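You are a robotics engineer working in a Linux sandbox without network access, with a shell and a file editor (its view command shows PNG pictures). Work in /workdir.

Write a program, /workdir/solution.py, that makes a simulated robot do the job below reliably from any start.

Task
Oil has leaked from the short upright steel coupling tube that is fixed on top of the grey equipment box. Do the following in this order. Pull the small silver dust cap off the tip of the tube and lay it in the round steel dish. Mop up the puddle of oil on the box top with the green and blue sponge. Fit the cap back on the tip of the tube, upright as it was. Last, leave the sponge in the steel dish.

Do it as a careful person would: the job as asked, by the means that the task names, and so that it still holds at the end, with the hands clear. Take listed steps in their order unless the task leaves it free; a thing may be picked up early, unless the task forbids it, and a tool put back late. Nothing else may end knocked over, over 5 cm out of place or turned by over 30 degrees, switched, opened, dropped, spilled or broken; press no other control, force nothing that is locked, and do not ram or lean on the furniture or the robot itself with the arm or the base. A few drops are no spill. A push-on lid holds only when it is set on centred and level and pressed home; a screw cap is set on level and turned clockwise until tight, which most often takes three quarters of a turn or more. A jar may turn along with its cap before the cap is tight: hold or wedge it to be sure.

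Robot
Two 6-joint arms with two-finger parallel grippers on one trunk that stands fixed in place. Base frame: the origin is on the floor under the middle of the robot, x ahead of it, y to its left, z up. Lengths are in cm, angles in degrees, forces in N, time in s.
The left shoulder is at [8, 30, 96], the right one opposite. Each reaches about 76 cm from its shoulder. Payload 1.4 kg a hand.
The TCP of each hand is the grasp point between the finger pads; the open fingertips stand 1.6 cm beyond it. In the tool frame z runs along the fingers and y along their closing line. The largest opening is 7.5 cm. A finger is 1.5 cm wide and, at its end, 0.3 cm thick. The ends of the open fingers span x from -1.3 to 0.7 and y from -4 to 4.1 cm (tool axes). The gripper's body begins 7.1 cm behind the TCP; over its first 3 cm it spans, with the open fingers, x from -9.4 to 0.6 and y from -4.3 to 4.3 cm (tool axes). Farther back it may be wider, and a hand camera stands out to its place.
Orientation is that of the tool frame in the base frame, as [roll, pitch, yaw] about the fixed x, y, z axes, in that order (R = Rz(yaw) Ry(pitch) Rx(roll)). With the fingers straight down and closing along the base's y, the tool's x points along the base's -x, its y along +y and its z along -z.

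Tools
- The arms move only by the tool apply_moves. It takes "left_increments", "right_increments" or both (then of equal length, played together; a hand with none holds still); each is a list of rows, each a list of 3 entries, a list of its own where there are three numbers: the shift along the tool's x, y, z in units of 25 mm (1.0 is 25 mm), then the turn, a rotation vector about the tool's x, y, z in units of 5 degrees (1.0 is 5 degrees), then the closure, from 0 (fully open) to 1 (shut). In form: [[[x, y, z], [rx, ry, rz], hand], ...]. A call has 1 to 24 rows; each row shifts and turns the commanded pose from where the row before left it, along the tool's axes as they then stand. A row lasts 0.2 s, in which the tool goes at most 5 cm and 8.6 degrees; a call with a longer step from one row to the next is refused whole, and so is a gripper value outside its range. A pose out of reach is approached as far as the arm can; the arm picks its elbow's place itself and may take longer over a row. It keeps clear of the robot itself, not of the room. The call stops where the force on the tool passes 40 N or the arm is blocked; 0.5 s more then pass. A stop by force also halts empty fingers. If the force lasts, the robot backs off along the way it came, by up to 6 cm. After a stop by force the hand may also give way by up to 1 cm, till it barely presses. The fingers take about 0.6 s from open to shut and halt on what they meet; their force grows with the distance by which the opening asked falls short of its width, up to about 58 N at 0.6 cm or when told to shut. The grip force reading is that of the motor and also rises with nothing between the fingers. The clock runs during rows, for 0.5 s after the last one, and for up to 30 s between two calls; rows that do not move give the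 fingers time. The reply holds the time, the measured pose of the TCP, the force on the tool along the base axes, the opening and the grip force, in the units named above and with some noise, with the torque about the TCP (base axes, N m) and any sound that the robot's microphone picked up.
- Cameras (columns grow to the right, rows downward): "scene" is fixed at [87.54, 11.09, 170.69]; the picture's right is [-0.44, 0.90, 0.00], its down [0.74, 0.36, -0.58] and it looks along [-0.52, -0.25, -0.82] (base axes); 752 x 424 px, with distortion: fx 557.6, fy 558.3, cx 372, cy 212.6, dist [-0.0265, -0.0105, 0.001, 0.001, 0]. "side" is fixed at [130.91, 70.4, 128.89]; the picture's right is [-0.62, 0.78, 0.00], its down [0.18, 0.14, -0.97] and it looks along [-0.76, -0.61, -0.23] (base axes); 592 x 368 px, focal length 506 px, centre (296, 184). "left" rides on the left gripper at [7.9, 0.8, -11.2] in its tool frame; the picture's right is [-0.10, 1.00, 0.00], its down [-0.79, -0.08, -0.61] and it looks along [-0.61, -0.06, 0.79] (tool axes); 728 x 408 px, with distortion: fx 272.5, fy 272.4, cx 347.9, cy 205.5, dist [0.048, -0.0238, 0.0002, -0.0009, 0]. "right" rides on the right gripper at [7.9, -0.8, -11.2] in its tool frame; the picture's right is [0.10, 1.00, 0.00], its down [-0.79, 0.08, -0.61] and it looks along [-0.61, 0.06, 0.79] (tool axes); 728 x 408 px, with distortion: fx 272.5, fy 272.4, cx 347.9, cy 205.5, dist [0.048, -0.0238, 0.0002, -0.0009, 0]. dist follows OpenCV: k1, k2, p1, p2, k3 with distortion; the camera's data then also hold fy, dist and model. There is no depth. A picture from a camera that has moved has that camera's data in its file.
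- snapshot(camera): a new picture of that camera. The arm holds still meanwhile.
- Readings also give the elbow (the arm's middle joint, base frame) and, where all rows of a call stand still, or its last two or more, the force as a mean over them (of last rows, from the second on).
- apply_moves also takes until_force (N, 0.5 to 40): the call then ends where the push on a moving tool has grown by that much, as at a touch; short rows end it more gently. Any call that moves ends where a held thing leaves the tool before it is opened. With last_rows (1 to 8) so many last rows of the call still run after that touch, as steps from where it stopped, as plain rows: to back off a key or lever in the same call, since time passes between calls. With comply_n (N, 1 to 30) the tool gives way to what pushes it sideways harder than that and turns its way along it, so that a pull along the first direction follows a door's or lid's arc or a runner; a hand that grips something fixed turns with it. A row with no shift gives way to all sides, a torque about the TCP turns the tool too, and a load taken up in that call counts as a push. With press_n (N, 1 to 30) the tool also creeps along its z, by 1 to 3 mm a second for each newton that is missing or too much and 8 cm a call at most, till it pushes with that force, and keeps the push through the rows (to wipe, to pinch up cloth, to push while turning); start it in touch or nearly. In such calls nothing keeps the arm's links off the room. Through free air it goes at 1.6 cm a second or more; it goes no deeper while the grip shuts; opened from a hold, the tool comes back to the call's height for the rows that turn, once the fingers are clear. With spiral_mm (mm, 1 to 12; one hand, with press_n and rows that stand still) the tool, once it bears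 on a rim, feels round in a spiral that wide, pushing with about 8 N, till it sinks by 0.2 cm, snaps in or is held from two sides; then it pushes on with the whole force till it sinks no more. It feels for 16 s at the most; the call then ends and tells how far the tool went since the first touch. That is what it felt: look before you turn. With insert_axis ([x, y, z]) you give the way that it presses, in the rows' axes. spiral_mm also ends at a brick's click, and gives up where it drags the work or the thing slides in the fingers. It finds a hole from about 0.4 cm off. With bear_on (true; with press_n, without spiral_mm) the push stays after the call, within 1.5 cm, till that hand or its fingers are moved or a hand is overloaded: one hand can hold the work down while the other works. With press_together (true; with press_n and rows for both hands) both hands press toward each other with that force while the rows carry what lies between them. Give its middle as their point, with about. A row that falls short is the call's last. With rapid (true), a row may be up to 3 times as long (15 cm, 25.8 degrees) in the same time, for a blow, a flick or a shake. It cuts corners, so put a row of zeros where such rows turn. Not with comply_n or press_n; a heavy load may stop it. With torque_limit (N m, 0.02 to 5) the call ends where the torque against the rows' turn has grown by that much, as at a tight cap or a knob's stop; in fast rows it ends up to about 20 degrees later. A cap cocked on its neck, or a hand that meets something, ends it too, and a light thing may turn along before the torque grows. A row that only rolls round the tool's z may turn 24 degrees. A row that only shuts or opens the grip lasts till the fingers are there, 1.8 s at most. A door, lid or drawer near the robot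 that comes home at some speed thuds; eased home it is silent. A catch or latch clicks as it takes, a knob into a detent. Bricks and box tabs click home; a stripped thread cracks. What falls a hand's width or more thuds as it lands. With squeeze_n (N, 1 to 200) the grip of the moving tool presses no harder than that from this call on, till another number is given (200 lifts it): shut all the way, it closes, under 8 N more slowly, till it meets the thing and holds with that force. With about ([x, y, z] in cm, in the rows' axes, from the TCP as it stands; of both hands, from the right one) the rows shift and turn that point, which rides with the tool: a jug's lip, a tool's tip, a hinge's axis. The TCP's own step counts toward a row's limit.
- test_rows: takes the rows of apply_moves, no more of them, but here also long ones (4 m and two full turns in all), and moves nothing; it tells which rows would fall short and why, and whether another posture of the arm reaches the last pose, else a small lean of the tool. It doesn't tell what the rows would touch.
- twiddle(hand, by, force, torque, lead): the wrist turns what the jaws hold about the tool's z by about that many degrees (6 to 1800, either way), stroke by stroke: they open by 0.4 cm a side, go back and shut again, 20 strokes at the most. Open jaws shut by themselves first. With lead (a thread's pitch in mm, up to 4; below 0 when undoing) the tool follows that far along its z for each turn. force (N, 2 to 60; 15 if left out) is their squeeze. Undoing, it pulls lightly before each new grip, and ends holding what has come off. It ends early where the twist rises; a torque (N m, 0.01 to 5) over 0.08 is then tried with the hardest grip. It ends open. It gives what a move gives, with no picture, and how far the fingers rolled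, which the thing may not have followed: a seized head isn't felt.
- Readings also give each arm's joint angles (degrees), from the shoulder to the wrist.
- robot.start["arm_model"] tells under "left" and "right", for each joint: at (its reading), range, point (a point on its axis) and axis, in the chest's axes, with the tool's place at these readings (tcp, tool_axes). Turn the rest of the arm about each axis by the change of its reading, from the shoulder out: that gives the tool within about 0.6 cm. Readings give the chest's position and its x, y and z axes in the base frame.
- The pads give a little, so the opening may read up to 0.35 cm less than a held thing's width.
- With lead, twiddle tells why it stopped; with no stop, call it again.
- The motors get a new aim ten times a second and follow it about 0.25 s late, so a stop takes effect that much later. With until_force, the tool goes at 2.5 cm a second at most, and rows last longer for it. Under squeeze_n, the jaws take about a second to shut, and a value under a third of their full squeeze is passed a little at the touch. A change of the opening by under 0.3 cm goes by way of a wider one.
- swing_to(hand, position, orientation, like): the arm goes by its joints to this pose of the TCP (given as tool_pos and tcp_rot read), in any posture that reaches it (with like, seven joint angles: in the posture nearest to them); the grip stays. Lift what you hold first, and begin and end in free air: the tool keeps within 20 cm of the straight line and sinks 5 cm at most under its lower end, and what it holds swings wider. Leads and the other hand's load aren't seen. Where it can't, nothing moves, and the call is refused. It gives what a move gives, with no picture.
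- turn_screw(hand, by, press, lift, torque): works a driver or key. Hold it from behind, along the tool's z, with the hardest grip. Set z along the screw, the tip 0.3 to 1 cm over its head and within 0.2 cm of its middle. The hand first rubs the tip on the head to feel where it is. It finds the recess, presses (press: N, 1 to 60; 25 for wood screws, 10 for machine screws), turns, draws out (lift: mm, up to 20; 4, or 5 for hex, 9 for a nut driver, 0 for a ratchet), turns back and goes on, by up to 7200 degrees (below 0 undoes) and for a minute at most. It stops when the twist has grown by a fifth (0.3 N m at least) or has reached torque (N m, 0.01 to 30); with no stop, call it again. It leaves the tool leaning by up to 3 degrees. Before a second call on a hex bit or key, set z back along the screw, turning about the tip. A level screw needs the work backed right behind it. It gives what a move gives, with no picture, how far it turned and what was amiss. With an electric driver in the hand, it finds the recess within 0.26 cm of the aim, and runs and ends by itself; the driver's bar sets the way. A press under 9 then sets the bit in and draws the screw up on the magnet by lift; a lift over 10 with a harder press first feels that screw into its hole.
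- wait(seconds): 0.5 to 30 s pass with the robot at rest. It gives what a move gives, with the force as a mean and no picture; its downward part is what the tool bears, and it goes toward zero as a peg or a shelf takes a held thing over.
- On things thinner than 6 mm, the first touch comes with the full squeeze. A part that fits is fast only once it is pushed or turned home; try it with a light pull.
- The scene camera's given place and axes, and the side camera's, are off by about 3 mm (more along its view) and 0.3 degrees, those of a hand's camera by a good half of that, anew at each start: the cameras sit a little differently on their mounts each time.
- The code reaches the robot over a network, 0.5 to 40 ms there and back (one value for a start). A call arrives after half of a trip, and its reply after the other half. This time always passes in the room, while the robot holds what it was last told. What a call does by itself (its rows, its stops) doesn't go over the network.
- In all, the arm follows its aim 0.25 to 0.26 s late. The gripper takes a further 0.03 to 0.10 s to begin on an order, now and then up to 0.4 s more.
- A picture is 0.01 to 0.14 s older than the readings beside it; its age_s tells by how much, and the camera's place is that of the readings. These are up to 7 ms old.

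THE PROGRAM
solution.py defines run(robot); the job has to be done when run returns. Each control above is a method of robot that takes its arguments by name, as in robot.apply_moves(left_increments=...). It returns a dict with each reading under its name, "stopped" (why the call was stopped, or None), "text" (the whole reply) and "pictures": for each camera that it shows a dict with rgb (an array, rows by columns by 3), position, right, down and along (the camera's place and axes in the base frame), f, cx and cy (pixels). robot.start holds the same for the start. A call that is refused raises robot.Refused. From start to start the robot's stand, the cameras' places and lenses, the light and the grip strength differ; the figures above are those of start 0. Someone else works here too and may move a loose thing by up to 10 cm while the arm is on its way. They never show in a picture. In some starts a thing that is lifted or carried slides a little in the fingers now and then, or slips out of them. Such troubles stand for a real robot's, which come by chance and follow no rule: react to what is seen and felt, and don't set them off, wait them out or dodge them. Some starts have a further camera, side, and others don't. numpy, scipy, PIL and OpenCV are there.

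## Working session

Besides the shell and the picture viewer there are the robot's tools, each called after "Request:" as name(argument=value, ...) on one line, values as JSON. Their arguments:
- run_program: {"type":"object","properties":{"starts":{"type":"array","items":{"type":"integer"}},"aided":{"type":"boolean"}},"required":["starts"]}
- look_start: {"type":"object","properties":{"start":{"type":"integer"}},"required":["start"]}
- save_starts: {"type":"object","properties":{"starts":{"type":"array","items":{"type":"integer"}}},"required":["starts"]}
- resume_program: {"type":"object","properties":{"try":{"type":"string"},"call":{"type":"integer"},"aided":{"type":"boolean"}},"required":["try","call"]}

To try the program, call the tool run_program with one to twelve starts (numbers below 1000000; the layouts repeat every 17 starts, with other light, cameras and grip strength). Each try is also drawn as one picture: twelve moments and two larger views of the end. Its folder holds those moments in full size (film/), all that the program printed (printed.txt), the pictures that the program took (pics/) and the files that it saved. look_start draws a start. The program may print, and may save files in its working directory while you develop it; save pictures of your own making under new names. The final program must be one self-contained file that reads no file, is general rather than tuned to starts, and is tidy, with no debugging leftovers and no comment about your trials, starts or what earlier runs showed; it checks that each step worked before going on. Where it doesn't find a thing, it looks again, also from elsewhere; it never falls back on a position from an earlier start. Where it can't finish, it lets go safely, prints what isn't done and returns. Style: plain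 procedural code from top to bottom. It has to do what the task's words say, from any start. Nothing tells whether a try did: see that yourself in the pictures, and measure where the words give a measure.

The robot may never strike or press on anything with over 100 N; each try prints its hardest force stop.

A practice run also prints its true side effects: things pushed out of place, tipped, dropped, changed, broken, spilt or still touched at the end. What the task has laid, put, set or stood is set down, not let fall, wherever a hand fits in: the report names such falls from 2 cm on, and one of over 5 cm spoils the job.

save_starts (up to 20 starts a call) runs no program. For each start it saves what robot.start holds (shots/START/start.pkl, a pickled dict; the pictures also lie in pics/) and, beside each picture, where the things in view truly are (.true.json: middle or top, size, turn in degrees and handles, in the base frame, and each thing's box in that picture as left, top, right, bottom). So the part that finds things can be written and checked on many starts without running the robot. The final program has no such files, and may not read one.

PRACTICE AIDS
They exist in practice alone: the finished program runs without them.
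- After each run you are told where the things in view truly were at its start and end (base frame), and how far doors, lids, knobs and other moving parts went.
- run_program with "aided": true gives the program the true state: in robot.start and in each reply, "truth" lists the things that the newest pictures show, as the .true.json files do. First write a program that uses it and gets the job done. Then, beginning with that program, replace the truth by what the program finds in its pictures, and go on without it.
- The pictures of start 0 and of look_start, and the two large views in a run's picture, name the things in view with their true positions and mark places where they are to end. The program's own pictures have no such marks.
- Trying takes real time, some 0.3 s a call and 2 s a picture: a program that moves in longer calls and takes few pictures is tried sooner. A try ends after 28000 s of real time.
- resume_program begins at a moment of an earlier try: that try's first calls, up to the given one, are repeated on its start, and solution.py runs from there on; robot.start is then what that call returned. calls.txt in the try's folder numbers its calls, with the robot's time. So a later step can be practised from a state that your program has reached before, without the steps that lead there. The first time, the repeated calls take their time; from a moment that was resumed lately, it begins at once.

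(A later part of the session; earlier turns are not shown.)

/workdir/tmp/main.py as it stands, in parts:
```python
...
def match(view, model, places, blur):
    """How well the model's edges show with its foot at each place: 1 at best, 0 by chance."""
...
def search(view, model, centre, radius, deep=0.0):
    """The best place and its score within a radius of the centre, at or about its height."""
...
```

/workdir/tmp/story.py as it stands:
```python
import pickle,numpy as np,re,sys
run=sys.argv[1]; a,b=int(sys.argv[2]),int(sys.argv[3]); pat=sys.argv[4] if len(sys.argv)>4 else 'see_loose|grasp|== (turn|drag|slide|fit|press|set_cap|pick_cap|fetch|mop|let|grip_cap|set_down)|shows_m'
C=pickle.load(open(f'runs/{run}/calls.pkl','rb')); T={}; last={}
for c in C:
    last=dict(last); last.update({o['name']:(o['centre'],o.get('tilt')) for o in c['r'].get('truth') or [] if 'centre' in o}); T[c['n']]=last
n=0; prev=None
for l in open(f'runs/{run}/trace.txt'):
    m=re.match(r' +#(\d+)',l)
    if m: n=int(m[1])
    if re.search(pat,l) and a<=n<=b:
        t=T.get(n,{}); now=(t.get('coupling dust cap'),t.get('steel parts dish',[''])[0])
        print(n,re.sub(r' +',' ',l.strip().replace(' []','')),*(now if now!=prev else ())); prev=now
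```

Request:
run_program(starts=[3,20,22,25,29,34,37,41], aided=true)

```text
start 3: the program ran to its end; ended at 376 s after 232 calls; force stops 0; side effects: none; picture: runs/025_start3/film.png
truly, at the start (base frame, cm): coupling dust cap middle [60.0, -26.5, 90.9], turned 0.0 degrees; parts dish top [48.4, 5.0, 88.0], turned 0.0 degrees; sponge middle [47.4, -10.0, 88.2]; round locating nest middle [43.0, 31.0, 90.7], turned 0.0 degrees; pendant power switch middle [36.1, 10.0, 79.5], turned to 90.0 degrees (shut 0.0, open 90.0); pendant stop button middle [36.1, -8.0, 80.3], slid to 0.0 (shut 0.0, open 0.5); antenna middle [60.3, -31.7, 70.0], turned to 0.0 degrees (shut 0.0, open 180.0); sealed kit pack middle [59.3, 30.5, 87.9], turned 0.0 degrees; sealed kit pack middle [59.5, 30.5, 90.6], turned 1.0 degrees; steel parts dish middle [48.4, 5.0, 88.7], turned 0.0 degrees; cordless control pendant middle [35.8, 1.0, 67.5], turned -90.0 degrees; blue reset button middle [73.8, -30.6, 68.7], slid to -0.0 (shut 0.0, open 0.3)
truly, at the end (base frame, cm): coupling dust cap middle [60.0, -26.5, 90.9], turned 4.0 degrees; parts dish top [48.4, 5.0, 88.0], turned 0.0 degrees; sponge middle [48.9, 5.2, 89.6]; steel parts dish middle [48.4, 5.0, 88.7], turned 0.0 degrees; round locating nest middle [43.0, 31.0, 90.7], turned 0.0 degrees; pendant stop button middle [36.1, -8.0, 80.3], slid to 0.0 (shut 0.0, open 0.5); pendant power switch middle [36.1, 10.0, 79.5], turned to 90.0 degrees (shut 0.0, open 90.0); cordless control pendant middle [35.8, 1.0, 67.5], turned -90.0 degrees; sealed kit pack middle [59.5, 30.5, 90.6], turned 1.0 degrees; sealed kit pack middle [59.3, 30.5, 87.9], turned 0.0 degrees
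truly, parts that move: pendant power switch turns from 0 (shut) to 90 (open) degrees: 90 at the start, 90 to 90 on the way, 90 at the end; pendant stop button slides from 0 (shut) to 5 (open) mm: 0 at the start, 0 to 0 on the way, 0 at the end; antenna turns from 0 (shut) to 180 (open) degrees: 0 at the start, 0 to 0 on the way, 0 at the end; blue reset button slides from 0 (shut) to 3 (open) mm: -0 at the start, -0 to -0 on the way, -0 at the end; emergency stop button slides from 0 (shut) to 6 (open) mm: 0 at the start, 0 to 0 on the way, 0 at the end; equipment box isolator turns from 0 (shut) to 90 (open) degrees: 90 at the start, 90 to 90 on the way, 90 at the end
plan {'cap': ('set_cap_on_tube', 0.78, -1), 'sponge': ('leave_sponge_in_dish', 0.69, 0)}
dropped cap at [56.67, -18.6, 95.42] -> cap[55.7, -15.1, 87.4]/0 sponge[47.7, -9.8, 88.2]/None
Something slipped out of the fingers.
dropped sponge at [47.43, -9.66, 96.04] -> cap[60.0, -26.5, 90.9]/0 sponge[47.4, -10.0, 88.2]/None
Something slipped out of the fingers.
calls 232 t 375.6 cpu 13 sounds [(24, 'pop'), (182, 'snap')] stops []

start 20: the program ran to its end; ended at 990 s after 607 calls; force stops 0; side effects: none; picture: runs/025_start20/film.png
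truly, at the start (base frame, cm): coupling dust cap middle [60.0, -26.5, 90.9], turned 0.0 degrees; parts dish top [48.4, 5.0, 88.0], turned 0.0 degrees; sponge middle [47.4, -10.0, 88.2]; round locating nest middle [43.0, 31.0, 90.7], turned 0.0 degrees; pendant power switch middle [36.1, 10.0, 79.5], turned to 90.0 degrees (shut 0.0, open 90.0); pendant stop button middle [36.1, -8.0, 80.3], slid to 0.0 (shut 0.0, open 0.5); antenna middle [60.3, -31.7, 70.0], turned to 0.0 degrees (shut 0.0, open 180.0); sealed kit pack middle [59.3, 30.5, 87.9], turned 0.0 degrees; sealed kit pack middle [59.5, 30.5, 90.6], turned 1.0 degrees; steel parts dish middle [48.4, 5.0, 88.7], turned 0.0 degrees; cordless control pendant middle [35.8, 1.0, 67.5], turned -90.0 degrees; blue reset button middle [73.8, -30.6, 68.7], slid to -0.0 (shut 0.0, open 0.3)
truly, at the end (base frame, cm): coupling dust cap middle [60.0, -26.5, 90.9], turned 56.0 degrees; parts dish top [48.4, 5.0, 88.0], turned 0.0 degrees; sponge middle [48.9, 5.5, 89.6]; steel parts dish middle [48.4, 5.0, 88.7], turned 0.0 degrees; round locating nest middle [43.0, 31.0, 90.7], turned 0.0 degrees; pendant stop button middle [36.1, -8.0, 80.3], slid to 0.0 (shut 0.0, open 0.5); pendant power switch middle [36.1, 10.0, 79.5], turned to 90.0 degrees (shut 0.0, open 90.0); cordless control pendant middle [35.8, 1.0, 67.5], turned -90.0 degrees; sealed kit pack middle [59.5, 30.5, 90.6], turned 1.0 degrees; sealed kit pack middle [59.3, 30.5, 87.9], turned 0.0 degrees
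truly, parts that move: pendant power switch turns from 0 (shut) to 90 (open) degrees: 90 at the start, 90 to 90 on the way, 90 at the end; pendant stop button slides from 0 (shut) to 5 (open) mm: 0 at the start, 0 to 0 on the way, 0 at the end; antenna turns from 0 (shut) to 180 (open) degrees: 0 at the start, 0 to 0 on the way, 0 at the end; blue reset button slides from 0 (shut) to 3 (open) mm: -0 at the start, -0 to -0 on the way, -0 at the end; emergency stop button slides from 0 (shut) to 6 (open) mm: 0 at the start, 0 to 0 on the way, 0 at the end
plan {'cap': ('set_cap_on_tube', 0.43, -1), 'sponge': ('leave_sponge_in_dish', 0.98, 0)}
dropped cap at [52.07, -6.67, 95.14] -> cap[52.4, -5.6, 87.4]/180 sponge[47.6, -10.2, 88.2]/None
Something slipped out of the fingers.
dropped sponge at [46.79, -10.34, 97.43] -> cap[60.0, -26.5, 90.9]/0 sponge[47.1, -10.7, 88.2]/None
Something slipped out of the fingers.
calls 607 t 989.8 cpu 41 sounds [(23, 'pop'), (561, 'snap')] stops []

start 22: the program ran to its end; ended at 301 s after 184 calls; force stops 0; side effects: none; picture: runs/025_start22/film.png
truly, at the start (base frame, cm): coupling dust cap middle [55.0, -21.5, 90.9], turned 0.0 degrees; parts dish top [43.4, 10.0, 88.0], turned 0.0 degrees; sponge middle [42.4, -5.0, 88.2]; pendant power switch middle [31.1, 15.0, 79.5], turned to 90.0 degrees (shut 0.0, open 90.0); round locating nest middle [38.0, 36.0, 90.7], turned 0.0 degrees; steel parts dish middle [43.4, 10.0, 88.7], turned 0.0 degrees; antenna middle [55.3, -26.7, 70.0], turned to 0.0 degrees (shut 0.0, open 180.0); sealed kit pack middle [54.3, 35.5, 87.9], turned 0.0 degrees; sealed kit pack middle [54.5, 35.5, 90.6], turned 1.0 degrees; cordless control pendant middle [30.8, 6.0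, 67.5], turned -90.0 degrees; pendant stop button middle [31.1, -3.0, 80.3], slid to 0.0 (shut 0.0, open 0.5); emergency stop button middle [68.7, -27.7, 74.9], slid to 0.0 (shut 0.0, open 0.6); blue reset button middle [68.8, -25.6, 68.7], slid to -0.0 (shut 0.0, open 0.3); oblong locating nest middle [71.9, 36.5, 90.7], turned 1.0 degrees
truly, at the end (base frame, cm): coupling dust cap middle [55.0, -21.5, 90.9], turned 1.0 degrees; parts dish top [43.4, 10.0, 88.0], turned 0.0 degrees; sponge middle [44.0, 10.7, 89.6]; steel parts dish middle [43.4, 10.0, 88.7], turned 0.0 degrees; round locating nest middle [38.0, 36.0, 90.7], turned 0.0 degrees; pendant stop button middle [31.1, -3.0, 80.3], slid to 0.0 (shut 0.0, open 0.5); pendant power switch middle [31.1, 15.0, 79.5], turned to 90.0 degrees (shut 0.0, open 90.0); sealed kit pack middle [54.5, 35.5, 90.6], turned 1.0 degrees; sealed kit pack middle [54.3, 35.5, 87.9], turned 0.0 degrees; cordless control pendant middle [30.8, 6.0, 67.5], turned -90.0 degrees; oblong locating nest middle [71.9, 36.5, 90.7], turned 1.0 degrees
truly, parts that move: pendant power switch turns from 0 (shut) to 90 (open) degrees: 90 at the start, 90 to 90 on the way, 90 at the end; antenna turns from 0 (shut) to 180 (open) degrees: 0 at the start, 0 to 0 on the way, 0 at the end; pendant stop button slides from 0 (shut) to 5 (open) mm: 0 at the start, 0 to 0 on the way, 0 at the end; emergency stop button slides from 0 (shut) to 6 (open) mm: 0 at the start, 0 to 0 on the way, 0 at the end; blue reset button slides from 0 (shut) to 3 (open) mm: -0 at the start, -0 to -0 on the way, -0 at the end
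plan {'cap': ('pull_cap_off', 0.39, 1), 'sponge': ('set_down_in_dish', 0.7, 0)}
dropped cap at [54.4, -21.56, 93.19] -> cap[55.0, -21.5, 90.9]/0 sponge[42.4, -5.0, 88.2]/None
Something slipped out of the fingers.
dropped sponge at [42.28, -5.92, 95.77] -> cap[55.0, -21.5, 90.9]/0 sponge[42.5, -5.6, 88.2]/None
Something slipped out of the fingers.
calls 184 t 300.5 cpu 8 sounds [(48, 'pop'), (137, 'snap')] stops []

start 25: the program ran to its end; ended at 678 s after 325 calls; force stops 0; side effects: none; picture: runs/025_start25/film.png
truly, at the start (base frame, cm): coupling dust cap middle [55.0, -21.5, 90.9], turned 0.0 degrees; parts dish top [43.4, 10.0, 88.0], turned 0.0 degrees; sponge middle [42.4, -5.0, 88.2]; pendant power switch middle [31.1, 15.0, 79.5], turned to 90.0 degrees (shut 0.0, open 90.0); round locating nest middle [38.0, 36.0, 90.7], turned 0.0 degrees; steel parts dish middle [43.4, 10.0, 88.7], turned 0.0 degrees; antenna middle [55.3, -26.7, 70.0], turned to 0.0 degrees (shut 0.0, open 180.0); sealed kit pack middle [54.3, 35.5, 87.9], turned 0.0 degrees; sealed kit pack middle [54.5, 35.5, 90.6], turned 1.0 degrees; cordless control pendant middle [30.8, 6.0, 67.5], turned -90.0 degrees; pendant stop button middle [31.1, -3.0, 80.3], slid to 0.0 (shut 0.0, open 0.5); emergency stop button middle [68.7, -27.7, 74.9], slid to 0.0 (shut 0.0, open 0.6); blue reset button middle [68.8, -25.6, 68.7], slid to -0.0 (shut 0.0, open 0.3); oblong locating nest middle [71.9, 36.5, 90.7], turned 1.0 degrees
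truly, at the end (base frame, cm): coupling dust cap middle [55.0, -21.5, 90.9], turned -129.0 degrees; parts dish top [43.4, 10.0, 88.0], turned 0.0 degrees; sponge middle [43.5, 10.3, 89.6]; steel parts dish middle [43.4, 10.0, 88.7], turned 0.0 degrees; round locating nest middle [38.0, 36.0, 90.7], turned 0.0 degrees; pendant stop button middle [31.1, -3.0, 80.3], slid to 0.0 (shut 0.0, open 0.5); pendant power switch middle [31.1, 15.0, 79.5], turned to 90.0 degrees (shut 0.0, open 90.0); sealed kit pack middle [54.5, 35.5, 90.6], turned 1.0 degrees; sealed kit pack middle [54.3, 35.5, 87.9], turned 0.0 degrees; cordless control pendant middle [30.8, 6.0, 67.5], turned -90.0 degrees; oblong locating nest middle [71.9, 36.5, 90.7], turned 1.0 degrees
truly, parts that move: pendant power switch turns from 0 (shut) to 90 (open) degrees: 90 at the start, 90 to 90 on the way, 90 at the end; antenna turns from 0 (shut) to 180 (open) degrees: 0 at the start, 0 to 0 on the way, 0 at the end; pendant stop button slides from 0 (shut) to 5 (open) mm: 0 at the start, 0 to 0 on the way, 0 at the end; emergency stop button slides from 0 (shut) to 6 (open) mm: 0 at the start, 0 to 0 on the way, 0 at the end; blue reset button slides from 0 (shut) to 3 (open) mm: -0 at the start, -0 to -0 on the way, -0 at the end
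plan {'cap': ('set_down_in_dish', 0.48, 1), 'sponge': ('set_down_in_dish', 0.66, 0)}
dropped cap at [49.66, -8.46, 94.35] -> cap[55.1, -7.4, 87.4]/180 sponge[42.4, -5.0, 88.2]/None
Something slipped out of the fingers.
dropped sponge at [42.8, -5.4, 95.5] -> cap[55.0, -21.5, 90.9]/0 sponge[42.4, -4.9, 88.2]/None
Something slipped out of the fingers.
calls 325 t 678.1 cpu 30 sounds [(26, 'pop'), (274, 'snap')] stops []

start 29: the program ran to its end; ended at 491 s after 274 calls; force stops 0; side effects: none; picture: runs/025_start29/film.png
truly, at the start (base frame, cm): coupling dust cap middle [55.0, -21.5, 90.9], turned 0.0 degrees; parts dish top [43.4, 10.0, 88.0], turned 0.0 degrees; sponge middle [42.4, -5.0, 88.2]; pendant power switch middle [31.1, 15.0, 79.5], turned to 90.0 degrees (shut 0.0, open 90.0); round locating nest middle [38.0, 36.0, 90.7], turned 0.0 degrees; steel parts dish middle [43.4, 10.0, 88.7], turned 0.0 degrees; antenna middle [55.3, -26.7, 70.0], turned to 0.0 degrees (shut 0.0, open 180.0); sealed kit pack middle [54.3, 35.5, 87.9], turned 0.0 degrees; sealed kit pack middle [54.5, 35.5, 90.6], turned 1.0 degrees; cordless control pendant middle [30.8, 6.0, 67.5], turned -90.0 degrees; pendant stop button middle [31.1, -3.0, 80.3], slid to 0.0 (shut 0.0, open 0.5); emergency stop button middle [68.7, -27.7, 74.9], slid to 0.0 (shut 0.0, open 0.6); blue reset button middle [68.8, -25.6, 68.7], slid to -0.0 (shut 0.0, open 0.3); oblong locating nest middle [71.9, 36.5, 90.7], turned 1.0 degrees
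truly, at the end (base frame, cm): coupling dust cap middle [55.0, -21.5, 90.9], turned -62.0 degrees; parts dish top [43.4, 10.0, 88.0], turned 0.0 degrees; sponge middle [43.6, 10.5, 89.6]; steel parts dish middle [43.4, 10.0, 88.7], turned 0.0 degrees; round locating nest middle [38.0, 36.0, 90.7], turned 0.0 degrees; pendant stop button middle [31.1, -3.0, 80.3], slid to 0.0 (shut 0.0, open 0.5); pendant power switch middle [31.1, 15.0, 79.5], turned to 90.0 degrees (shut 0.0, open 90.0); sealed kit pack middle [54.5, 35.5, 90.6], turned 1.0 degrees; sealed kit pack middle [54.3, 35.5, 87.9], turned 0.0 degrees; cordless control pendant middle [30.8, 6.0, 67.5], turned -90.0 degrees; oblong locating nest middle [71.9, 36.5, 90.7], turned 1.0 degrees
truly, parts that move: pendant power switch turns from 0 (shut) to 90 (open) degrees: 90 at the start, 90 to 90 on the way, 90 at the end; antenna turns from 0 (shut) to 180 (open) degrees: 0 at the start, 0 to 0 on the way, 0 at the end; pendant stop button slides from 0 (shut) to 5 (open) mm: 0 at the start, 0 to 0 on the way, 0 at the end; emergency stop button slides from 0 (shut) to 6 (open) mm: 0 at the start, 0 to 0 on the way, 0 at the end; blue reset button slides from 0 (shut) to 3 (open) mm: -0 at the start, -0 to -0 on the way, -0 at the end; equipment box isolator turns from 0 (shut) to 90 (open) degrees: 90 at the start, 90 to 90 on the way, 90 at the end
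plan {'cap': ('set_down_in_dish', 0.67, 0), 'sponge': ('set_down_in_dish', 0.98, 0)}
dropped cap at [46.43, 0.84, 96.23] -> cap[54.2, -2.9, 87.7]/90 sponge[42.3, -5.0, 88.2]/None
Something slipped out of the fingers.
dropped sponge at [41.55, -4.27, 96.65] -> cap[55.0, -21.5, 90.9]/0 sponge[41.8, -5.7, 88.2]/None
Something slipped out of the fingers.
calls 274 t 490.7 cpu 18 sounds [(25, 'pop'), (225, 'snap')] stops []

start 34: the program ran to its end; ended at 349 s after 208 calls; force stops 0; side effects: none; picture: runs/025_start34/film.png
truly, at the start (base frame, cm): coupling dust cap middle [60.0, -26.5, 90.9], turned 0.0 degrees; parts dish top [48.4, 5.0, 88.0], turned 0.0 degrees; sponge middle [47.4, -10.0, 88.2]; round locating nest middle [43.0, 31.0, 90.7], turned 0.0 degrees; pendant power switch middle [36.1, 10.0, 79.5], turned to 90.0 degrees (shut 0.0, open 90.0); pendant stop button middle [36.1, -8.0, 80.3], slid to 0.0 (shut 0.0, open 0.5); antenna middle [60.3, -31.7, 70.0], turned to 0.0 degrees (shut 0.0, open 180.0); sealed kit pack middle [59.3, 30.5, 87.9], turned 0.0 degrees; sealed kit pack middle [59.5, 30.5, 90.6], turned 1.0 degrees; steel parts dish middle [48.4, 5.0, 88.7], turned 0.0 degrees; cordless control pendant middle [35.8, 1.0, 67.5], turned -90.0 degrees; blue reset button middle [73.8, -30.6, 68.7], slid to -0.0 (shut 0.0, open 0.3)
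truly, at the end (base frame, cm): coupling dust cap middle [60.0, -26.5, 90.9], turned 2.0 degrees; parts dish top [48.4, 5.0, 88.0], turned 0.0 degrees; sponge middle [48.9, 5.1, 89.6]; steel parts dish middle [48.4, 5.0, 88.7], turned 0.0 degrees; round locating nest middle [43.0, 31.0, 90.7], turned 0.0 degrees; pendant stop button middle [36.1, -8.0, 80.3], slid to 0.0 (shut 0.0, open 0.5); pendant power switch middle [36.1, 10.0, 79.5], turned to 90.0 degrees (shut 0.0, open 90.0); cordless control pendant middle [35.8, 1.0, 67.5], turned -90.0 degrees; sealed kit pack middle [59.5, 30.5, 90.6], turned 1.0 degrees; sealed kit pack middle [59.3, 30.5, 87.9], turned 0.0 degrees
truly, parts that move: pendant power switch turns from 0 (shut) to 90 (open) degrees: 90 at the start, 90 to 90 on the way, 90 at the end; pendant stop button slides from 0 (shut) to 5 (open) mm: 0 at the start, 0 to 0 on the way, 0 at the end; antenna turns from 0 (shut) to 180 (open) degrees: 0 at the start, 0 to 0 on the way, 0 at the end; blue reset button slides from 0 (shut) to 3 (open) mm: -0 at the start, -0 to -0 on the way, -0 at the end; emergency stop button slides from 0 (shut) to 6 (open) mm: 0 at the start, 0 to 0 on the way, 0 at the end
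plan {'cap': ('grip_loose_cap', 0.97, -1), 'sponge': ('leave_sponge_in_dish', 0.66, 0)}
dropped cap at [48.03, 5.22, 95.21] -> cap[48.3, 4.8, 88.8]/0 sponge[47.4, -10.3, 88.2]/None
Something slipped out of the fingers.
dropped sponge at [46.78, -10.21, 96.04] -> cap[60.0, -26.5, 90.9]/0 sponge[47.2, -10.7, 88.2]/None
Something slipped out of the fingers.
calls 208 t 348.8 cpu 13 sounds [(22, 'pop'), (164, 'snap')] stops []

start 37: the program ran to its end; ended at 328 s after 209 calls; force stops 0; side effects: none; picture: runs/025_start37/film.png
truly, at the start (base frame, cm): coupling dust cap middle [60.0, -26.5, 90.9], turned 0.0 degrees; parts dish top [48.4, 5.0, 88.0], turned 0.0 degrees; sponge middle [47.4, -10.0, 88.2]; round locating nest middle [43.0, 31.0, 90.7], turned 0.0 degrees; pendant power switch middle [36.1, 10.0, 79.5], turned to 90.0 degrees (shut 0.0, open 90.0); pendant stop button middle [36.1, -8.0, 80.3], slid to 0.0 (shut 0.0, open 0.5); antenna middle [60.3, -31.7, 70.0], turned to 0.0 degrees (shut 0.0, open 180.0); sealed kit pack middle [59.3, 30.5, 87.9], turned 0.0 degrees; sealed kit pack middle [59.5, 30.5, 90.6], turned 1.0 degrees; steel parts dish middle [48.4, 5.0, 88.7], turned 0.0 degrees; cordless control pendant middle [35.8, 1.0, 67.5], turned -90.0 degrees; blue reset button middle [73.8, -30.6, 68.7], slid to -0.0 (shut 0.0, open 0.3)
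truly, at the end (base frame, cm): coupling dust cap middle [60.0, -26.5, 90.9], turned 2.0 degrees; parts dish top [48.4, 5.0, 88.0], turned 0.0 degrees; sponge middle [47.6, -9.7, 88.2]; steel parts dish middle [48.4, 5.0, 88.7], turned 0.0 degrees; round locating nest middle [43.0, 31.0, 90.7], turned 0.0 degrees; pendant stop button middle [36.1, -8.0, 80.3], slid to 0.0 (shut 0.0, open 0.5); pendant power switch middle [36.1, 10.0, 79.5], turned to 90.0 degrees (shut 0.0, open 90.0); sealed kit pack middle [59.5, 30.5, 90.6], turned 1.0 degrees; sealed kit pack middle [59.3, 30.5, 87.9], turned 0.0 degrees; cordless control pendant middle [35.8, 1.0, 67.5], turned -90.0 degrees
truly, parts that move: pendant power switch turns from 0 (shut) to 90 (open) degrees: 90 at the start, 90 to 90 on the way, 90 at the end; pendant stop button slides from 0 (shut) to 5 (open) mm: 0 at the start, 0 to 0 on the way, 0 at the end; antenna turns from 0 (shut) to 180 (open) degrees: 0 at the start, 0 to 0 on the way, 0 at the end; blue reset button slides from 0 (shut) to 3 (open) mm: -0 at the start, -0 to -0 on the way, -0 at the end; emergency stop button slides from 0 (shut) to 6 (open) mm: 0 at the start, 0 to 0 on the way, 0 at the end
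plan {'cap': ('pull_cap_off', 0.53, -1), 'sponge': ('wipe', 0.74, 0)}
dropped cap at [60.08, -26.85, 93.82] -> cap[60.0, -26.5, 90.9]/0 sponge[47.4, -10.0, 88.2]/None
Something slipped out of the fingers.
dropped sponge at [46.81, -9.98, 91.6] -> cap[48.7, 5.2, 88.8]/0 sponge[47.3, -10.0, 88.3]/None
Something slipped out of the fingers.
Stopped, as the dish was not found. Not done: leave the sponge in the dish.
calls 209 t 327.8 cpu 9 sounds [(47, 'pop'), (160, 'snap')] stops []

start 41: the program ran to its end; ended at 719 s after 355 calls; force stops 0; side effects: none; picture: runs/025_start41/film.png
truly, at the start (base frame, cm): coupling dust cap middle [55.0, -26.5, 90.9], turned 0.0 degrees; parts dish top [43.4, 5.0, 88.0], turned 0.0 degrees; sponge middle [42.4, -10.0, 88.2]; round locating nest middle [38.0, 31.0, 90.7], turned 0.0 degrees; sealed kit pack middle [54.3, 30.5, 87.9], turned 0.0 degrees; sealed kit pack middle [54.5, 30.5, 90.6], turned 1.0 degrees; antenna middle [55.3, -31.7, 70.0], turned to 0.0 degrees (shut 0.0, open 180.0); pendant stop button middle [31.1, -8.0, 80.3], slid to 0.0 (shut 0.0, open 0.5); emergency stop button middle [68.7, -32.7, 74.9], slid to 0.0 (shut 0.0, open 0.6); pendant power switch middle [31.1, 10.0, 79.5], turned to 90.0 degrees (shut 0.0, open 90.0); steel parts dish middle [43.4, 5.0, 88.7], turned 0.0 degrees; blue reset button middle [68.8, -30.6, 68.7], slid to -0.0 (shut 0.0, open 0.3); oblong locating nest middle [71.9, 31.5, 90.7], turned 1.0 degrees; cordless control pendant middle [30.8, 1.0, 67.5], turned -90.0 degrees
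truly, at the end (base frame, cm): coupling dust cap middle [55.0, -26.5, 90.9], turned -33.0 degrees; parts dish top [42.7, 8.0, 88.0], turned 5.0 degrees; sponge middle [42.9, 8.3, 89.6]; steel parts dish middle [42.7, 8.0, 88.7], turned 5.0 degrees; round locating nest middle [38.0, 31.0, 90.7], turned 0.0 degrees; pendant power switch middle [31.1, 10.0, 79.5], turned to 90.0 degrees (shut 0.0, open 90.0); pendant stop button middle [31.1, -8.0, 80.3], slid to 0.0 (shut 0.0, open 0.5); sealed kit pack middle [54.5, 30.5, 90.6], turned 1.0 degrees; sealed kit pack middle [54.3, 30.5, 87.9], turned 0.0 degrees; cordless control pendant middle [30.8, 1.0, 67.5], turned -90.0 degrees; oblong locating nest middle [71.9, 31.5, 90.7], turned 1.0 degrees
truly, parts that move: antenna turns from 0 (shut) to 180 (open) degrees: 0 at the start, 0 to 0 on the way, 0 at the end; pendant stop button slides from 0 (shut) to 5 (open) mm: 0 at the start, 0 to 0 on the way, 0 at the end; emergency stop button slides from 0 (shut) to 6 (open) mm: 0 at the start, 0 to 0 on the way, 0 at the end; pendant power switch turns from 0 (shut) to 90 (open) degrees: 90 at the start, 90 to 90 on the way, 90 at the end; blue reset button slides from 0 (shut) to 3 (open) mm: -0 at the start, -0 to -0 on the way, -0 at the end
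plan {'cap': ('set_down_in_dish', 0.72, -1), 'sponge': ('rest_sponge', 0.43, 0)}
dropped cap at [44.7, -2.26, 95.66] -> cap[46.6, -2.0, 87.7]/90 sponge[42.4, -10.0, 88.2]/None
Something slipped out of the fingers.
dropped sponge at [49.44, -21.1, 90.01] -> cap[42.9, 8.3, 88.8]/0 sponge[49.9, -21.2, 88.3]/None
Something slipped out of the fingers.
calls 355 t 718.8 cpu 34 sounds [(25, 'pop'), (311, 'snap')] stops []
```

```bash
cd /workdir; python tmp/story.py 025_start37 178 260 'search|shot|== |move' | cut -c1-170 | tail -62; python tmp/story.py 025_start20 100 620 'see_new|see_loose|== (fetch|let|slide|drag|turn|set_cap|press)|grasp|shows|BLOCK' | cut -c1-190 | head -60
```

```text
180 == set_down_in_dish ([60.0, -26.5, 90.9], 0) [48.4, 5.0, 88.7]
181 move [ 47.29 -10.14 96.94] err [-0.11 0.07 0.31]
182 move [48.2 5.05 96.94] err [-0.03 -0.17 0.46]
182 shot 40 right set_down_in_dish<leave_sponge_in_dish
182 search ['DISH'] -> ([48.31 5.11 87.19], 0.27)
182 == find_dish
184 move [45.21 2.56 99.4 ] err [ 0.03 -0.05 0.07]
184 shot 41 right find_dish<set_down_in_dish<leave_sponge_in_dish
184 search ['DISH'] -> ([48.25 5.05 87.14], 0.30)
186 move [ 40.6 -1.27 105.4 ] err [-0.03 0.02 0.4 ]
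186 shot 42 right find_dish<set_down_in_dish<leave_sponge_in_dish
186 search ['DISH'] -> ([48.18 4.88 87.36], 0.26)
188 move [45.21 2.56 99.4 ] err [-0.12 -0.23 0.33]
188 shot 43 right find_dish<set_down_in_dish<leave_sponge_in_dish
188 search ['DISH'] -> ([48.44 5. 87.03], 0.29)
190 move [ 46.98 -8.97 105.4 ] err [-0.23 0.07 0.32]
190 shot 44 right find_dish<set_down_in_dish<leave_sponge_in_dish
190 search ['DISH'] -> ([48.68 4.81 87.22], 0.41)
192 move [45.58 2.28 99.4 ] err [-0.11 -0.09 0.4 ]
192 shot 45 right find_dish<set_down_in_dish<leave_sponge_in_dish
192 search ['DISH'] -> ([48.27 5.12 86.97], 0.28)
194 move [ 34.61 6.24 105.4 ] err [-0.02 0.05 0.3 ]
194 shot 46 right find_dish<set_down_in_dish<leave_sponge_in_dish
194 search ['DISH'] -> ([48.09 5.03 86.99], 0.32)
196 move [45.58 2.28 99.4 ] err [-0.16 0.09 0.53]
196 shot 47 right find_dish<set_down_in_dish<leave_sponge_in_dish
196 search ['DISH'] -> ([48.47 4.88 87.11], 0.30)
196 == let_go
196 == rest_sponge
198 move [46.8 -9.89 96.24] err [-0.08 0.08 0.59]
199 move [46.8 -9.89 91.64] err [-0.02 0.05 0.6 ]
200 move [46.8 -9.89 91.34] err [-0.06 -0.02 0.37]
206 move [47.22 -9.78 95.03] err [0. 0.1 0.46]
209 move [47.22 -9.66 99.03] err [-0.09 0. 0.29]
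107 == fetch_cap ([52.4, -5.6, 87.4], 180) [48.4, 5.0, 88.7]
109 see_new_caps -> ([52.56 -5.68 87.1 ], [ 47.31 -14.43 87.1 ], [46.31 -8.68 90.3 ])
115 see_loose_cap -> ([52.22 -5.7 87.1 ], None, 0.35)
115 shows_mouth -> False
127 grasp -> True ([52.4, -5.5, 87.5], 180) [48.4, 5.0, 88.7]
151 grasp -> True ([49.0, 5.2, 88.8], 180) [48.4, 5.0, 88.7]
152 == set_cap_on_tube ([49.2, 5.3, 93.9], 179) [48.4, 5.0, 88.7]
249 == fetch_cap ([48.9, 5.5, 88.8], 180) [48.4, 5.0, 88.7]
253 see_new_caps -> ([49.88 4.97 88.5 ], [51.63 -7.78 87.1 ], [ 47.13 -14.78 87.1 ])
260 see_loose_cap -> ([48.9 5.51 88.5 ], None, 0.54)
260 shows_mouth -> True
272 grasp -> True ([48.8, 5.6, 88.9], 179) [48.4, 5.0, 88.7]
273 == turn_cap_over ([49.0, 5.7, 93.8], 179) [48.4, 5.0, 88.7]
292 see_new_caps -> ([ 43.38 -23.28 87.1 ], [51.63 -7.78 87.1 ], [ 43.13 -14.03 87.1 ]) ([43.4, -23.1, 87.7], 90) [48.4, 5.0, 88.7]
299 see_loose_cap -> ([ 43.44 -23.22 87.1 ], 1.57, 0.31)
314 grasp -> True ([43.7, -23.1, 87.7], 90) [48.4, 5.0, 88.7]
315 == turn_cap_over ([44.0, -22.9, 94.2], 90) [48.4, 5.0, 88.7]
335 see_new_caps -> ([ 44.38 -22.28 87.1 ], [51.88 -8.28 87.1 ], [ 43.13 -14.03 87.1 ]) ([44.1, -22.3, 87.4], 0) [48.4, 5.0, 88.7]
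343 see_loose_cap -> ([ 43.88 -22.22 87.1 ], None, 0.42)
343 shows_mouth -> False
357 grasp -> True ([44.1, -22.3, 87.5], 0) [48.4, 5.0, 88.7]
383 grasp -> True ([49.4, 6.0, 88.9], 0) [48.4, 5.0, 88.7]
384 == set_cap_on_tube ([49.6, 6.1, 93.4], 0) [48.4, 5.0, 88.7]
487 == fetch_cap ([48.8, 5.8, 88.8], 0) [48.4, 5.0, 88.7]
491 see_new_caps -> ([49.42 5.09 88.5 ], [ 43.17 -13.91 87.1 ], [51.67 -8.41 87.1 ])
503 see_loose_cap -> ([48.84 5.79 88.5 ], None, 0.45)
503 shows_mouth -> False
516 grasp -> True ([48.8, 5.9, 88.9], 0) [48.4, 5.0, 88.7]
544 grasp -> True ([48.8, 5.6, 88.9], 1) [48.4, 5.0, 88.7]
545 == set_cap_on_tube ([49.0, 5.8, 93.7], 1) [48.4, 5.0, 88.7]
556 == press_cap_home ([60.0, -26.5, 91.0], 1) [48.4, 5.0, 88.7]
580 grasp -> True ([60.0, -26.5, 90.9], 0) [48.4, 5.0, 88.7]
596 grasp -> True
```

```bash
cd /workdir; for f in runs/01[2-9]_*/trace.txt runs/02*/trace.txt; do grep -A1 "shot .* set_down_in_dish<leave" $f | grep -m1 search | sed "s#^#$f #"; done | awk '{print $NF, $1}' | sort | awk '{printf "%s %s; ", $1, substr($2,6,11)} NR%8==0{print ""}' | head -5; echo; python tmp/story.py 025_start20 383 440 '^ +#|track|refine|shot' | cut -c1-190 | sed 's/sponge\[.*None//; s/gap.*cap\[/cap[/; s/ (\[.*//' | grep -v "^[0-9]* \(track\|refine\).*->$" | head -70
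```

```text
0.24) 023_start9/; 0.27) 025_start37; 0.27) 025_start41; 0.28) 022_start7/; 0.29) 023_start4/; 0.29) 025_start25; 0.30) 022_start9/; 0.31) 014_start41; 
0.31) 022_start12; 0.31) 025_start20; 0.31) 025_start22; 0.31) 025_start34; 0.32) 017_start0/; 0.32) 017_start3/; 0.32) 019_start7/; 0.32) 020_start14; 
0.32) 023_start1/; 0.33) 013_start20; 0.33) 019_start1/; 0.33) 020_start8/; 0.33) 023_start2/; 0.33) 025_start29; 0.34) 013_start27; 0.34) 014_start37; 
0.34) 014_start43; 0.35) 012_start19; 0.35) 013_start31; 0.35) 014_start35; 0.35) 014_start42; 0.35) 017_start2/; 0.36) 012_start17; 0.36) 013_start23; 
0.36) 013_start24; 0.36) 013_start25; 0.36) 014_start36; 0.36) 020_start11; 0.36) 023_start5/; 0.37) 012_start18; 0.37) 020_start1/; 0.37) 020_start10; 

383 #383 t681.8 [48.81, 5.44, 90.84] [175.6, 30.3, -142.9] cap[49.4, 6.0, 88.9]/0 
384 #384 t684.3 [49.0, 5.72, 95.42] [175.9, 30.4, -142.8] cap[49.6, 6.1, 93.4]/0 
385 #385 t689.7 [59.35, -25.44, 96.3] [175.5, 30.6, -177.3] cap[60.0, -24.9, 94.2]/0 
386 #386 t691.0 [59.65, -26.34, 96.43] [175.5, 30.5, -178.3] cap[60.3, -25.8, 94.3]/0 
386 shot 81 right set_cap_on_tube<fit_cap_back
388 #388 t692.7 [59.18, -26.74, 94.78] [175.6, 28.8, -179.0] cap[59.7, -26.2, 92.6]/2 
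389 #389 t693.6 [58.96, -27.04, 94.58] [175.6, 28.2, -179.3] cap[59.5, -26.6, 92.4]/2 
390 #390 t694.6 [59.1, -26.92, 94.61] [175.4, 28.6, -179.3] cap[59.7, -26.5, 92.4]/2 
390 shot 82 right set_cap_on_tube<fit_cap_back
392 #392 t697.5 [59.28, -26.94, 94.17] [175.4, 29.7, -179.3] cap[59.9, -26.5, 92.1]/1 
392 shot 83 right set_cap_on_tube<fit_cap_back
394 #394 t699.7 [59.19, -26.9, 96.03] [175.4, 29.8, -179.3] cap[59.8, -26.5, 93.9]/1 
395 #395 t700.9 [59.34, -26.71, 96.19] [175.2, 30.4, -178.9] cap[60.0, -26.4, 94.0]/0 
395 shot 84 right set_cap_on_tube<fit_cap_back
397 #397 t702.3 [59.17, -26.7, 95.3] [175.2, 29.8, -178.9] cap[59.8, -26.5, 93.2]/1 
398 #398 t703.5 [59.12, -26.73, 94.79] [175.2, 29.5, -178.9] cap[59.7, -26.5, 92.7]/1 
398 shot 85 right set_cap_on_tube<fit_cap_back
400 #400 t706.4 [59.29, -26.74, 94.15] [175.2, 30.5, -178.9] cap[59.9, -26.4, 92.1]/0 
400 shot 86 right set_cap_on_tube<fit_cap_back
402 #402 t708.6 [59.33, -26.68, 95.69] [175.3, 30.1, -178.9] cap[60.0, -26.5, 93.6]/0 
403 #403 t709.8 [59.58, -26.62, 96.9] [175.4, 31.2, -178.7] cap[60.3, -26.4, 94.8]/1 
404 #404 t710.9 [59.36, -26.62, 95.8] [175.4, 30.2, -178.7] cap[60.0, -26.4, 93.7]/0 
404 shot 87 right set_cap_on_tube<fit_cap_back
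406 #406 t712.4 [59.24, -26.72, 94.94] [175.5, 29.6, -178.8] cap[59.9, -26.4, 92.8]/1 
407 #407 t713.3 [59.12, -26.69, 94.34] [175.5, 29.2, -178.7] cap[59.7, -26.4, 92.2]/1 
408 #408 t714.3 [59.32, -26.73, 95.09] [175.5, 29.8, -178.8] cap[59.9, -26.4, 93.0]/0 
409 #409 t715.2 [59.24, -26.7, 94.53] [175.5, 29.5, -178.7] cap[59.8, -26.4, 92.4]/1 
410 #410 t716.2 [59.15, -26.76, 94.52] [175.5, 29.2, -178.8] cap[59.7, -26.4, 92.4]/1 
411 #411 t717.1 [59.19, -26.7, 94.72] [175.5, 29.4, -178.8] cap[59.8, -26.4, 92.6]/1 
411 shot 88 right set_cap_on_tube<fit_cap_back
413 #413 t718.2 [59.39, -26.87, 95.13] [175.4, 30.0, -178.9] cap[60.0, -26.4, 93.0]/0 
414 #414 t719.1 [59.34, -26.72, 95.07] [175.4, 29.8, -178.8] cap[60.0, -26.4, 93.0]/0 
415 #415 t720.0 [58.99, -26.89, 94.27] [175.4, 28.8, -179.0] cap[59.6, -26.4, 92.1]/1 
416 #416 t721.2 [59.2, -26.67, 94.83] [175.5, 29.5, -178.8] cap[59.8, -26.4, 92.7]/1 
417 #417 t722.1 [59.23, -26.86, 94.34] [175.4, 29.3, -179.0] cap[59.8, -26.4, 92.2]/1 
418 #418 t723.1 [59.02, -26.78, 94.29] [175.5, 28.9, -178.9] cap[59.6, -26.4, 92.1]/1 
419 #419 t724.0 [59.46, -26.86, 95.33] [175.5, 30.2, -178.9] cap[60.1, -26.4, 93.2]/0 
420 #420 t725.2 [59.24, -26.73, 94.55] [175.5, 29.5, -178.8] cap[59.8, -26.4, 92.4]/1 
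420 shot 89 right set_cap_on_tube<fit_cap_back
422 #422 t726.2 [59.23, -26.89, 94.89] [175.5, 29.6, -179.0] cap[59.8, -26.4, 92.8]/1 
423 #423 t727.2 [59.2, -26.78, 94.82] [175.4, 29.5, -178.9] cap[59.8, -26.4, 92.7]/1 
424 #424 t728.1 [59.22, -26.89, 94.83] [175.4, 29.5, -179.0] cap[59.8, -26.4, 92.7]/1 
425 #425 t729.0 [59.17, -26.77, 94.58] [175.4, 29.3, -178.9] cap[59.8, -26.4, 92.5]/1 
426 #426 t730.0 [59.17, -26.9, 94.59] [175.5, 29.3, -179.1] cap[59.8, -26.4, 92.5]/1 
427 #427 t730.9 [59.45, -26.73, 94.98] [175.4, 30.1, -178.9] cap[60.1, -26.4, 92.9]/0 
428 #428 t731.9 [59.01, -26.91, 94.26] [175.3, 28.8, -179.1] cap[59.6, -26.4, 92.1]/1 
429 #429 t732.8 [59.12, -26.73, 94.77] [175.4, 29.2, -178.9] cap[59.7, -26.4, 92.7]/1 
429 shot 90 right set_cap_on_tube<fit_cap_back
431 #431 t733.9 [59.14, -26.86, 94.76] [175.4, 29.2, -179.0] cap[59.7, -26.4, 92.7]/1 
432 #432 t734.8 [59.37, -26.75, 94.68] [175.3, 29.8, -178.9] cap[60.0, -26.4, 92.5]/0 
433 #433 t735.8 [59.19, -26.88, 94.82] [175.3, 29.4, -179.2] cap[59.8, -26.4, 92.7]/1 
434 #434 t736.7 [59.21, -26.83, 94.41] [175.3, 29.3, -179.1] cap[59.8, -26.4, 92.3]/1 
435 #435 t737.6 [59.25, -26.85, 94.86] [175.3, 29.5, -179.2] cap[59.8, -26.4, 92.8]/1 
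436 #436 t738.6 [59.28, -26.86, 94.63] [175.3, 29.6, -179.2] cap[59.9, -26.4, 92.5]/1 
436 shot 91 right set_cap_on_tube<fit_cap_back
438 #438 t739.6 [59.26, -26.93, 94.65] [175.3, 29.5, -179.2] cap[59.9, -26.4, 92.5]/1 
438 shot 92 right set_cap_on_tube<fit_cap_back
440 #440 t742.4 [59.35, -26.89, 94.16] [175.3, 30.2, -179.2] cap[60.0, -26.4, 92.1]/1 
440 shot 93 right set_cap_on_tube<fit_cap_back
```

```bash
cd /workdir/tmp; cat > d10.py <<'E'
import pickle,numpy as np,re,glob,collections
rows=[]
for run in sorted(glob.glob('/workdir/runs/0[12][0-9]_*')):
    name=run.split('/')[-1]
    if name<'012': continue
    try: lines=open(run+'/trace.txt').read().split('\n')
    except: continue
    home=None; on=False; hist=[]; att=0
    for i,l in enumerate(lines):
        m=re.search(r'#(\d+) .*cap\[(.*?)\]/(\d+)',l)
        if m:
            c=np.array(m[2].split(','),float); hist.append((int(m[1]),c,int(m[3])))
            if home is None: home=c
        if l.startswith('== '): on='set_cap_on_tube' in l; att=0
        m=re.match(r' +nudge \[ *-?0\. +-?0\. +(-[\d.]+)\]',l)
        if on and m and float(m[1])<-1.0 and hist[-1][2]<30:
            a,b=hist[-2],hist[-1]; att+=1
            rows.append((name,b[0],att,(a[1]-home).round(1),(b[1]-home).round(1),b[2],float(m[1]),b[1][2]-home[2]<1.0))
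print(len(rows),sum(r[-1] for r in rows), 'first',sum(r[2]==1 for r in rows),sum(r[-1] for r in rows if r[2]==1))
for r in rows:
    if not r[-1]: print(*r[:-1])
T=collections.defaultdict(lambda:[0,0])
for r in rows: T[(round(r[3][0],1)+0,round(r[3][1],1)+0)][int(not r[-1])]+=1
xs=sorted({k[0] for k in T}); ys=sorted({k[1] for k in T})
print('     ',*[f'{y:6}' for y in ys])
for x in xs: print(f'{x:5}',*[f'{T[x,y][0]:3}/{T[x,y][1]:<2}' if (x,y) in T else '      ' for y in ys])
E
python d10.py
```

```text
96 66 first 66 48
012_start11 105 1 [-0.2  0.   1.5] [0.1 0.1 1.2] 1 -1.83
012_start16 100 1 [-0.2 -0.1  1.8] [ 0.  -0.1  1.2] 1 -2.02
012_start16 107 2 [-0.3 -0.2  1.7] [-0.1 -0.1  1.2] 2 -1.94
013_start20 102 1 [-0.2  0.1  1.5] [0.1 0.1 1.2] 0 -1.7
013_start23 106 1 [-0.2  0.   1.7] [ 0.1 -0.1  1.2] 1 -1.99
013_start25 115 1 [1.  0.4 1.3] [1.8 0.5 1.2] 1 -1.94
013_start25 127 2 [-0.5  0.2  1.7] [0.3 0.3 1.2] 5 -1.91
013_start28 107 1 [0.1 0.1 1.6] [0.6 0.1 1.2] 1 -1.91
013_start29 123 1 [-0.3 -0.2  1.5] [-0.1 -0.1  1.2] 1 -1.68
013_start29 131 2 [-0.3 -0.1  1.7] [ 0.  -0.1  1.2] 2 -1.93
014_start34 124 1 [-0.4  0.1  1.4] [0.  0.1 1.2] 1 -1.69
014_start34 148 3 [0.5 0.1 1.2] [0.8 0.1 1.2] 1 -1.87
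014_start34 162 4 [-0.6 -0.1  1.6] [-0.1 -0.1  1.2] 2 -1.89
014_start34 181 5 [-0.6 -0.1  1.8] [-0.3  0.   1.2] 3 -1.99
014_start37 112 1 [-0.4 -0.1  1.5] [-0.1 -0.1  1.2] 1 -1.81
014_start43 119 1 [-0.4 -0.1  1.8] [-0.1 -0.1  1.2] 1 -1.92
014_start43 129 2 [-0.4  0.   1.7] [0.  0.1 1.2] 0 -1.92
017_start2 297 1 [-0.4 -0.2  1.8] [-0.1 -0.1  1.2] 2 -1.91
017_start4 161 1 [-0.4 -0.1  1.8] [-0.1 -0.1  1.2] 3 -1.87
021_start6 246 1 [-0.4  0.1  1.7] [0.  0.1 1.2] 0 -1.88
021_start9 301 1 [-0.2 -0.2  1.6] [ 0.  -0.1  1.2] 1 -1.92
022_start12 157 1 [0.  0.  1.5] [0.5 0.1 1.3] 3 -1.97
023_start5 180 1 [-0.2  0.   1.5] [-0.2  0.   1.2] 1 -1.8
023_start9 180 1 [0.  0.  1.7] [0.1 0.  1.2] 1 -2.18
023_start9 193 2 [-0.4  0.1  1.8] [-0.1  0.1  1.2] 0 -1.97
025_start20 392 1 [-0.3  0.   1.5] [-0.1  0.   1.2] 1 -1.83
025_start20 400 2 [-0.3  0.   1.8] [-0.1  0.1  1.2] 0 -1.99
025_start20 440 3 [-0.1  0.1  1.6] [0.  0.1 1.2] 1 -1.85
025_start20 451 4 [-0.5  0.   1.7] [-0.2  0.   1.2] 0 -1.92
025_start20 474 5 [-0.3  0.   1.7] [-0.2  0.   1.2] 1 -1.96
        -0.2   -0.1    0.0    0.1    0.2    0.4
 -0.6          0/2                             
 -0.5          6/0    1/1           0/1        
 -0.4   0/1    9/3    4/1    0/3               
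 -0.3   0/2    7/1    9/3    1/0               
 -0.2   0/1    6/1   16/3    1/1               
 -0.1          1/0    3/0    0/1               
  0.0                 1/2                      
  0.1                 1/0    0/1               
  0.5                        0/1               
  1.0                                      0/1 
```

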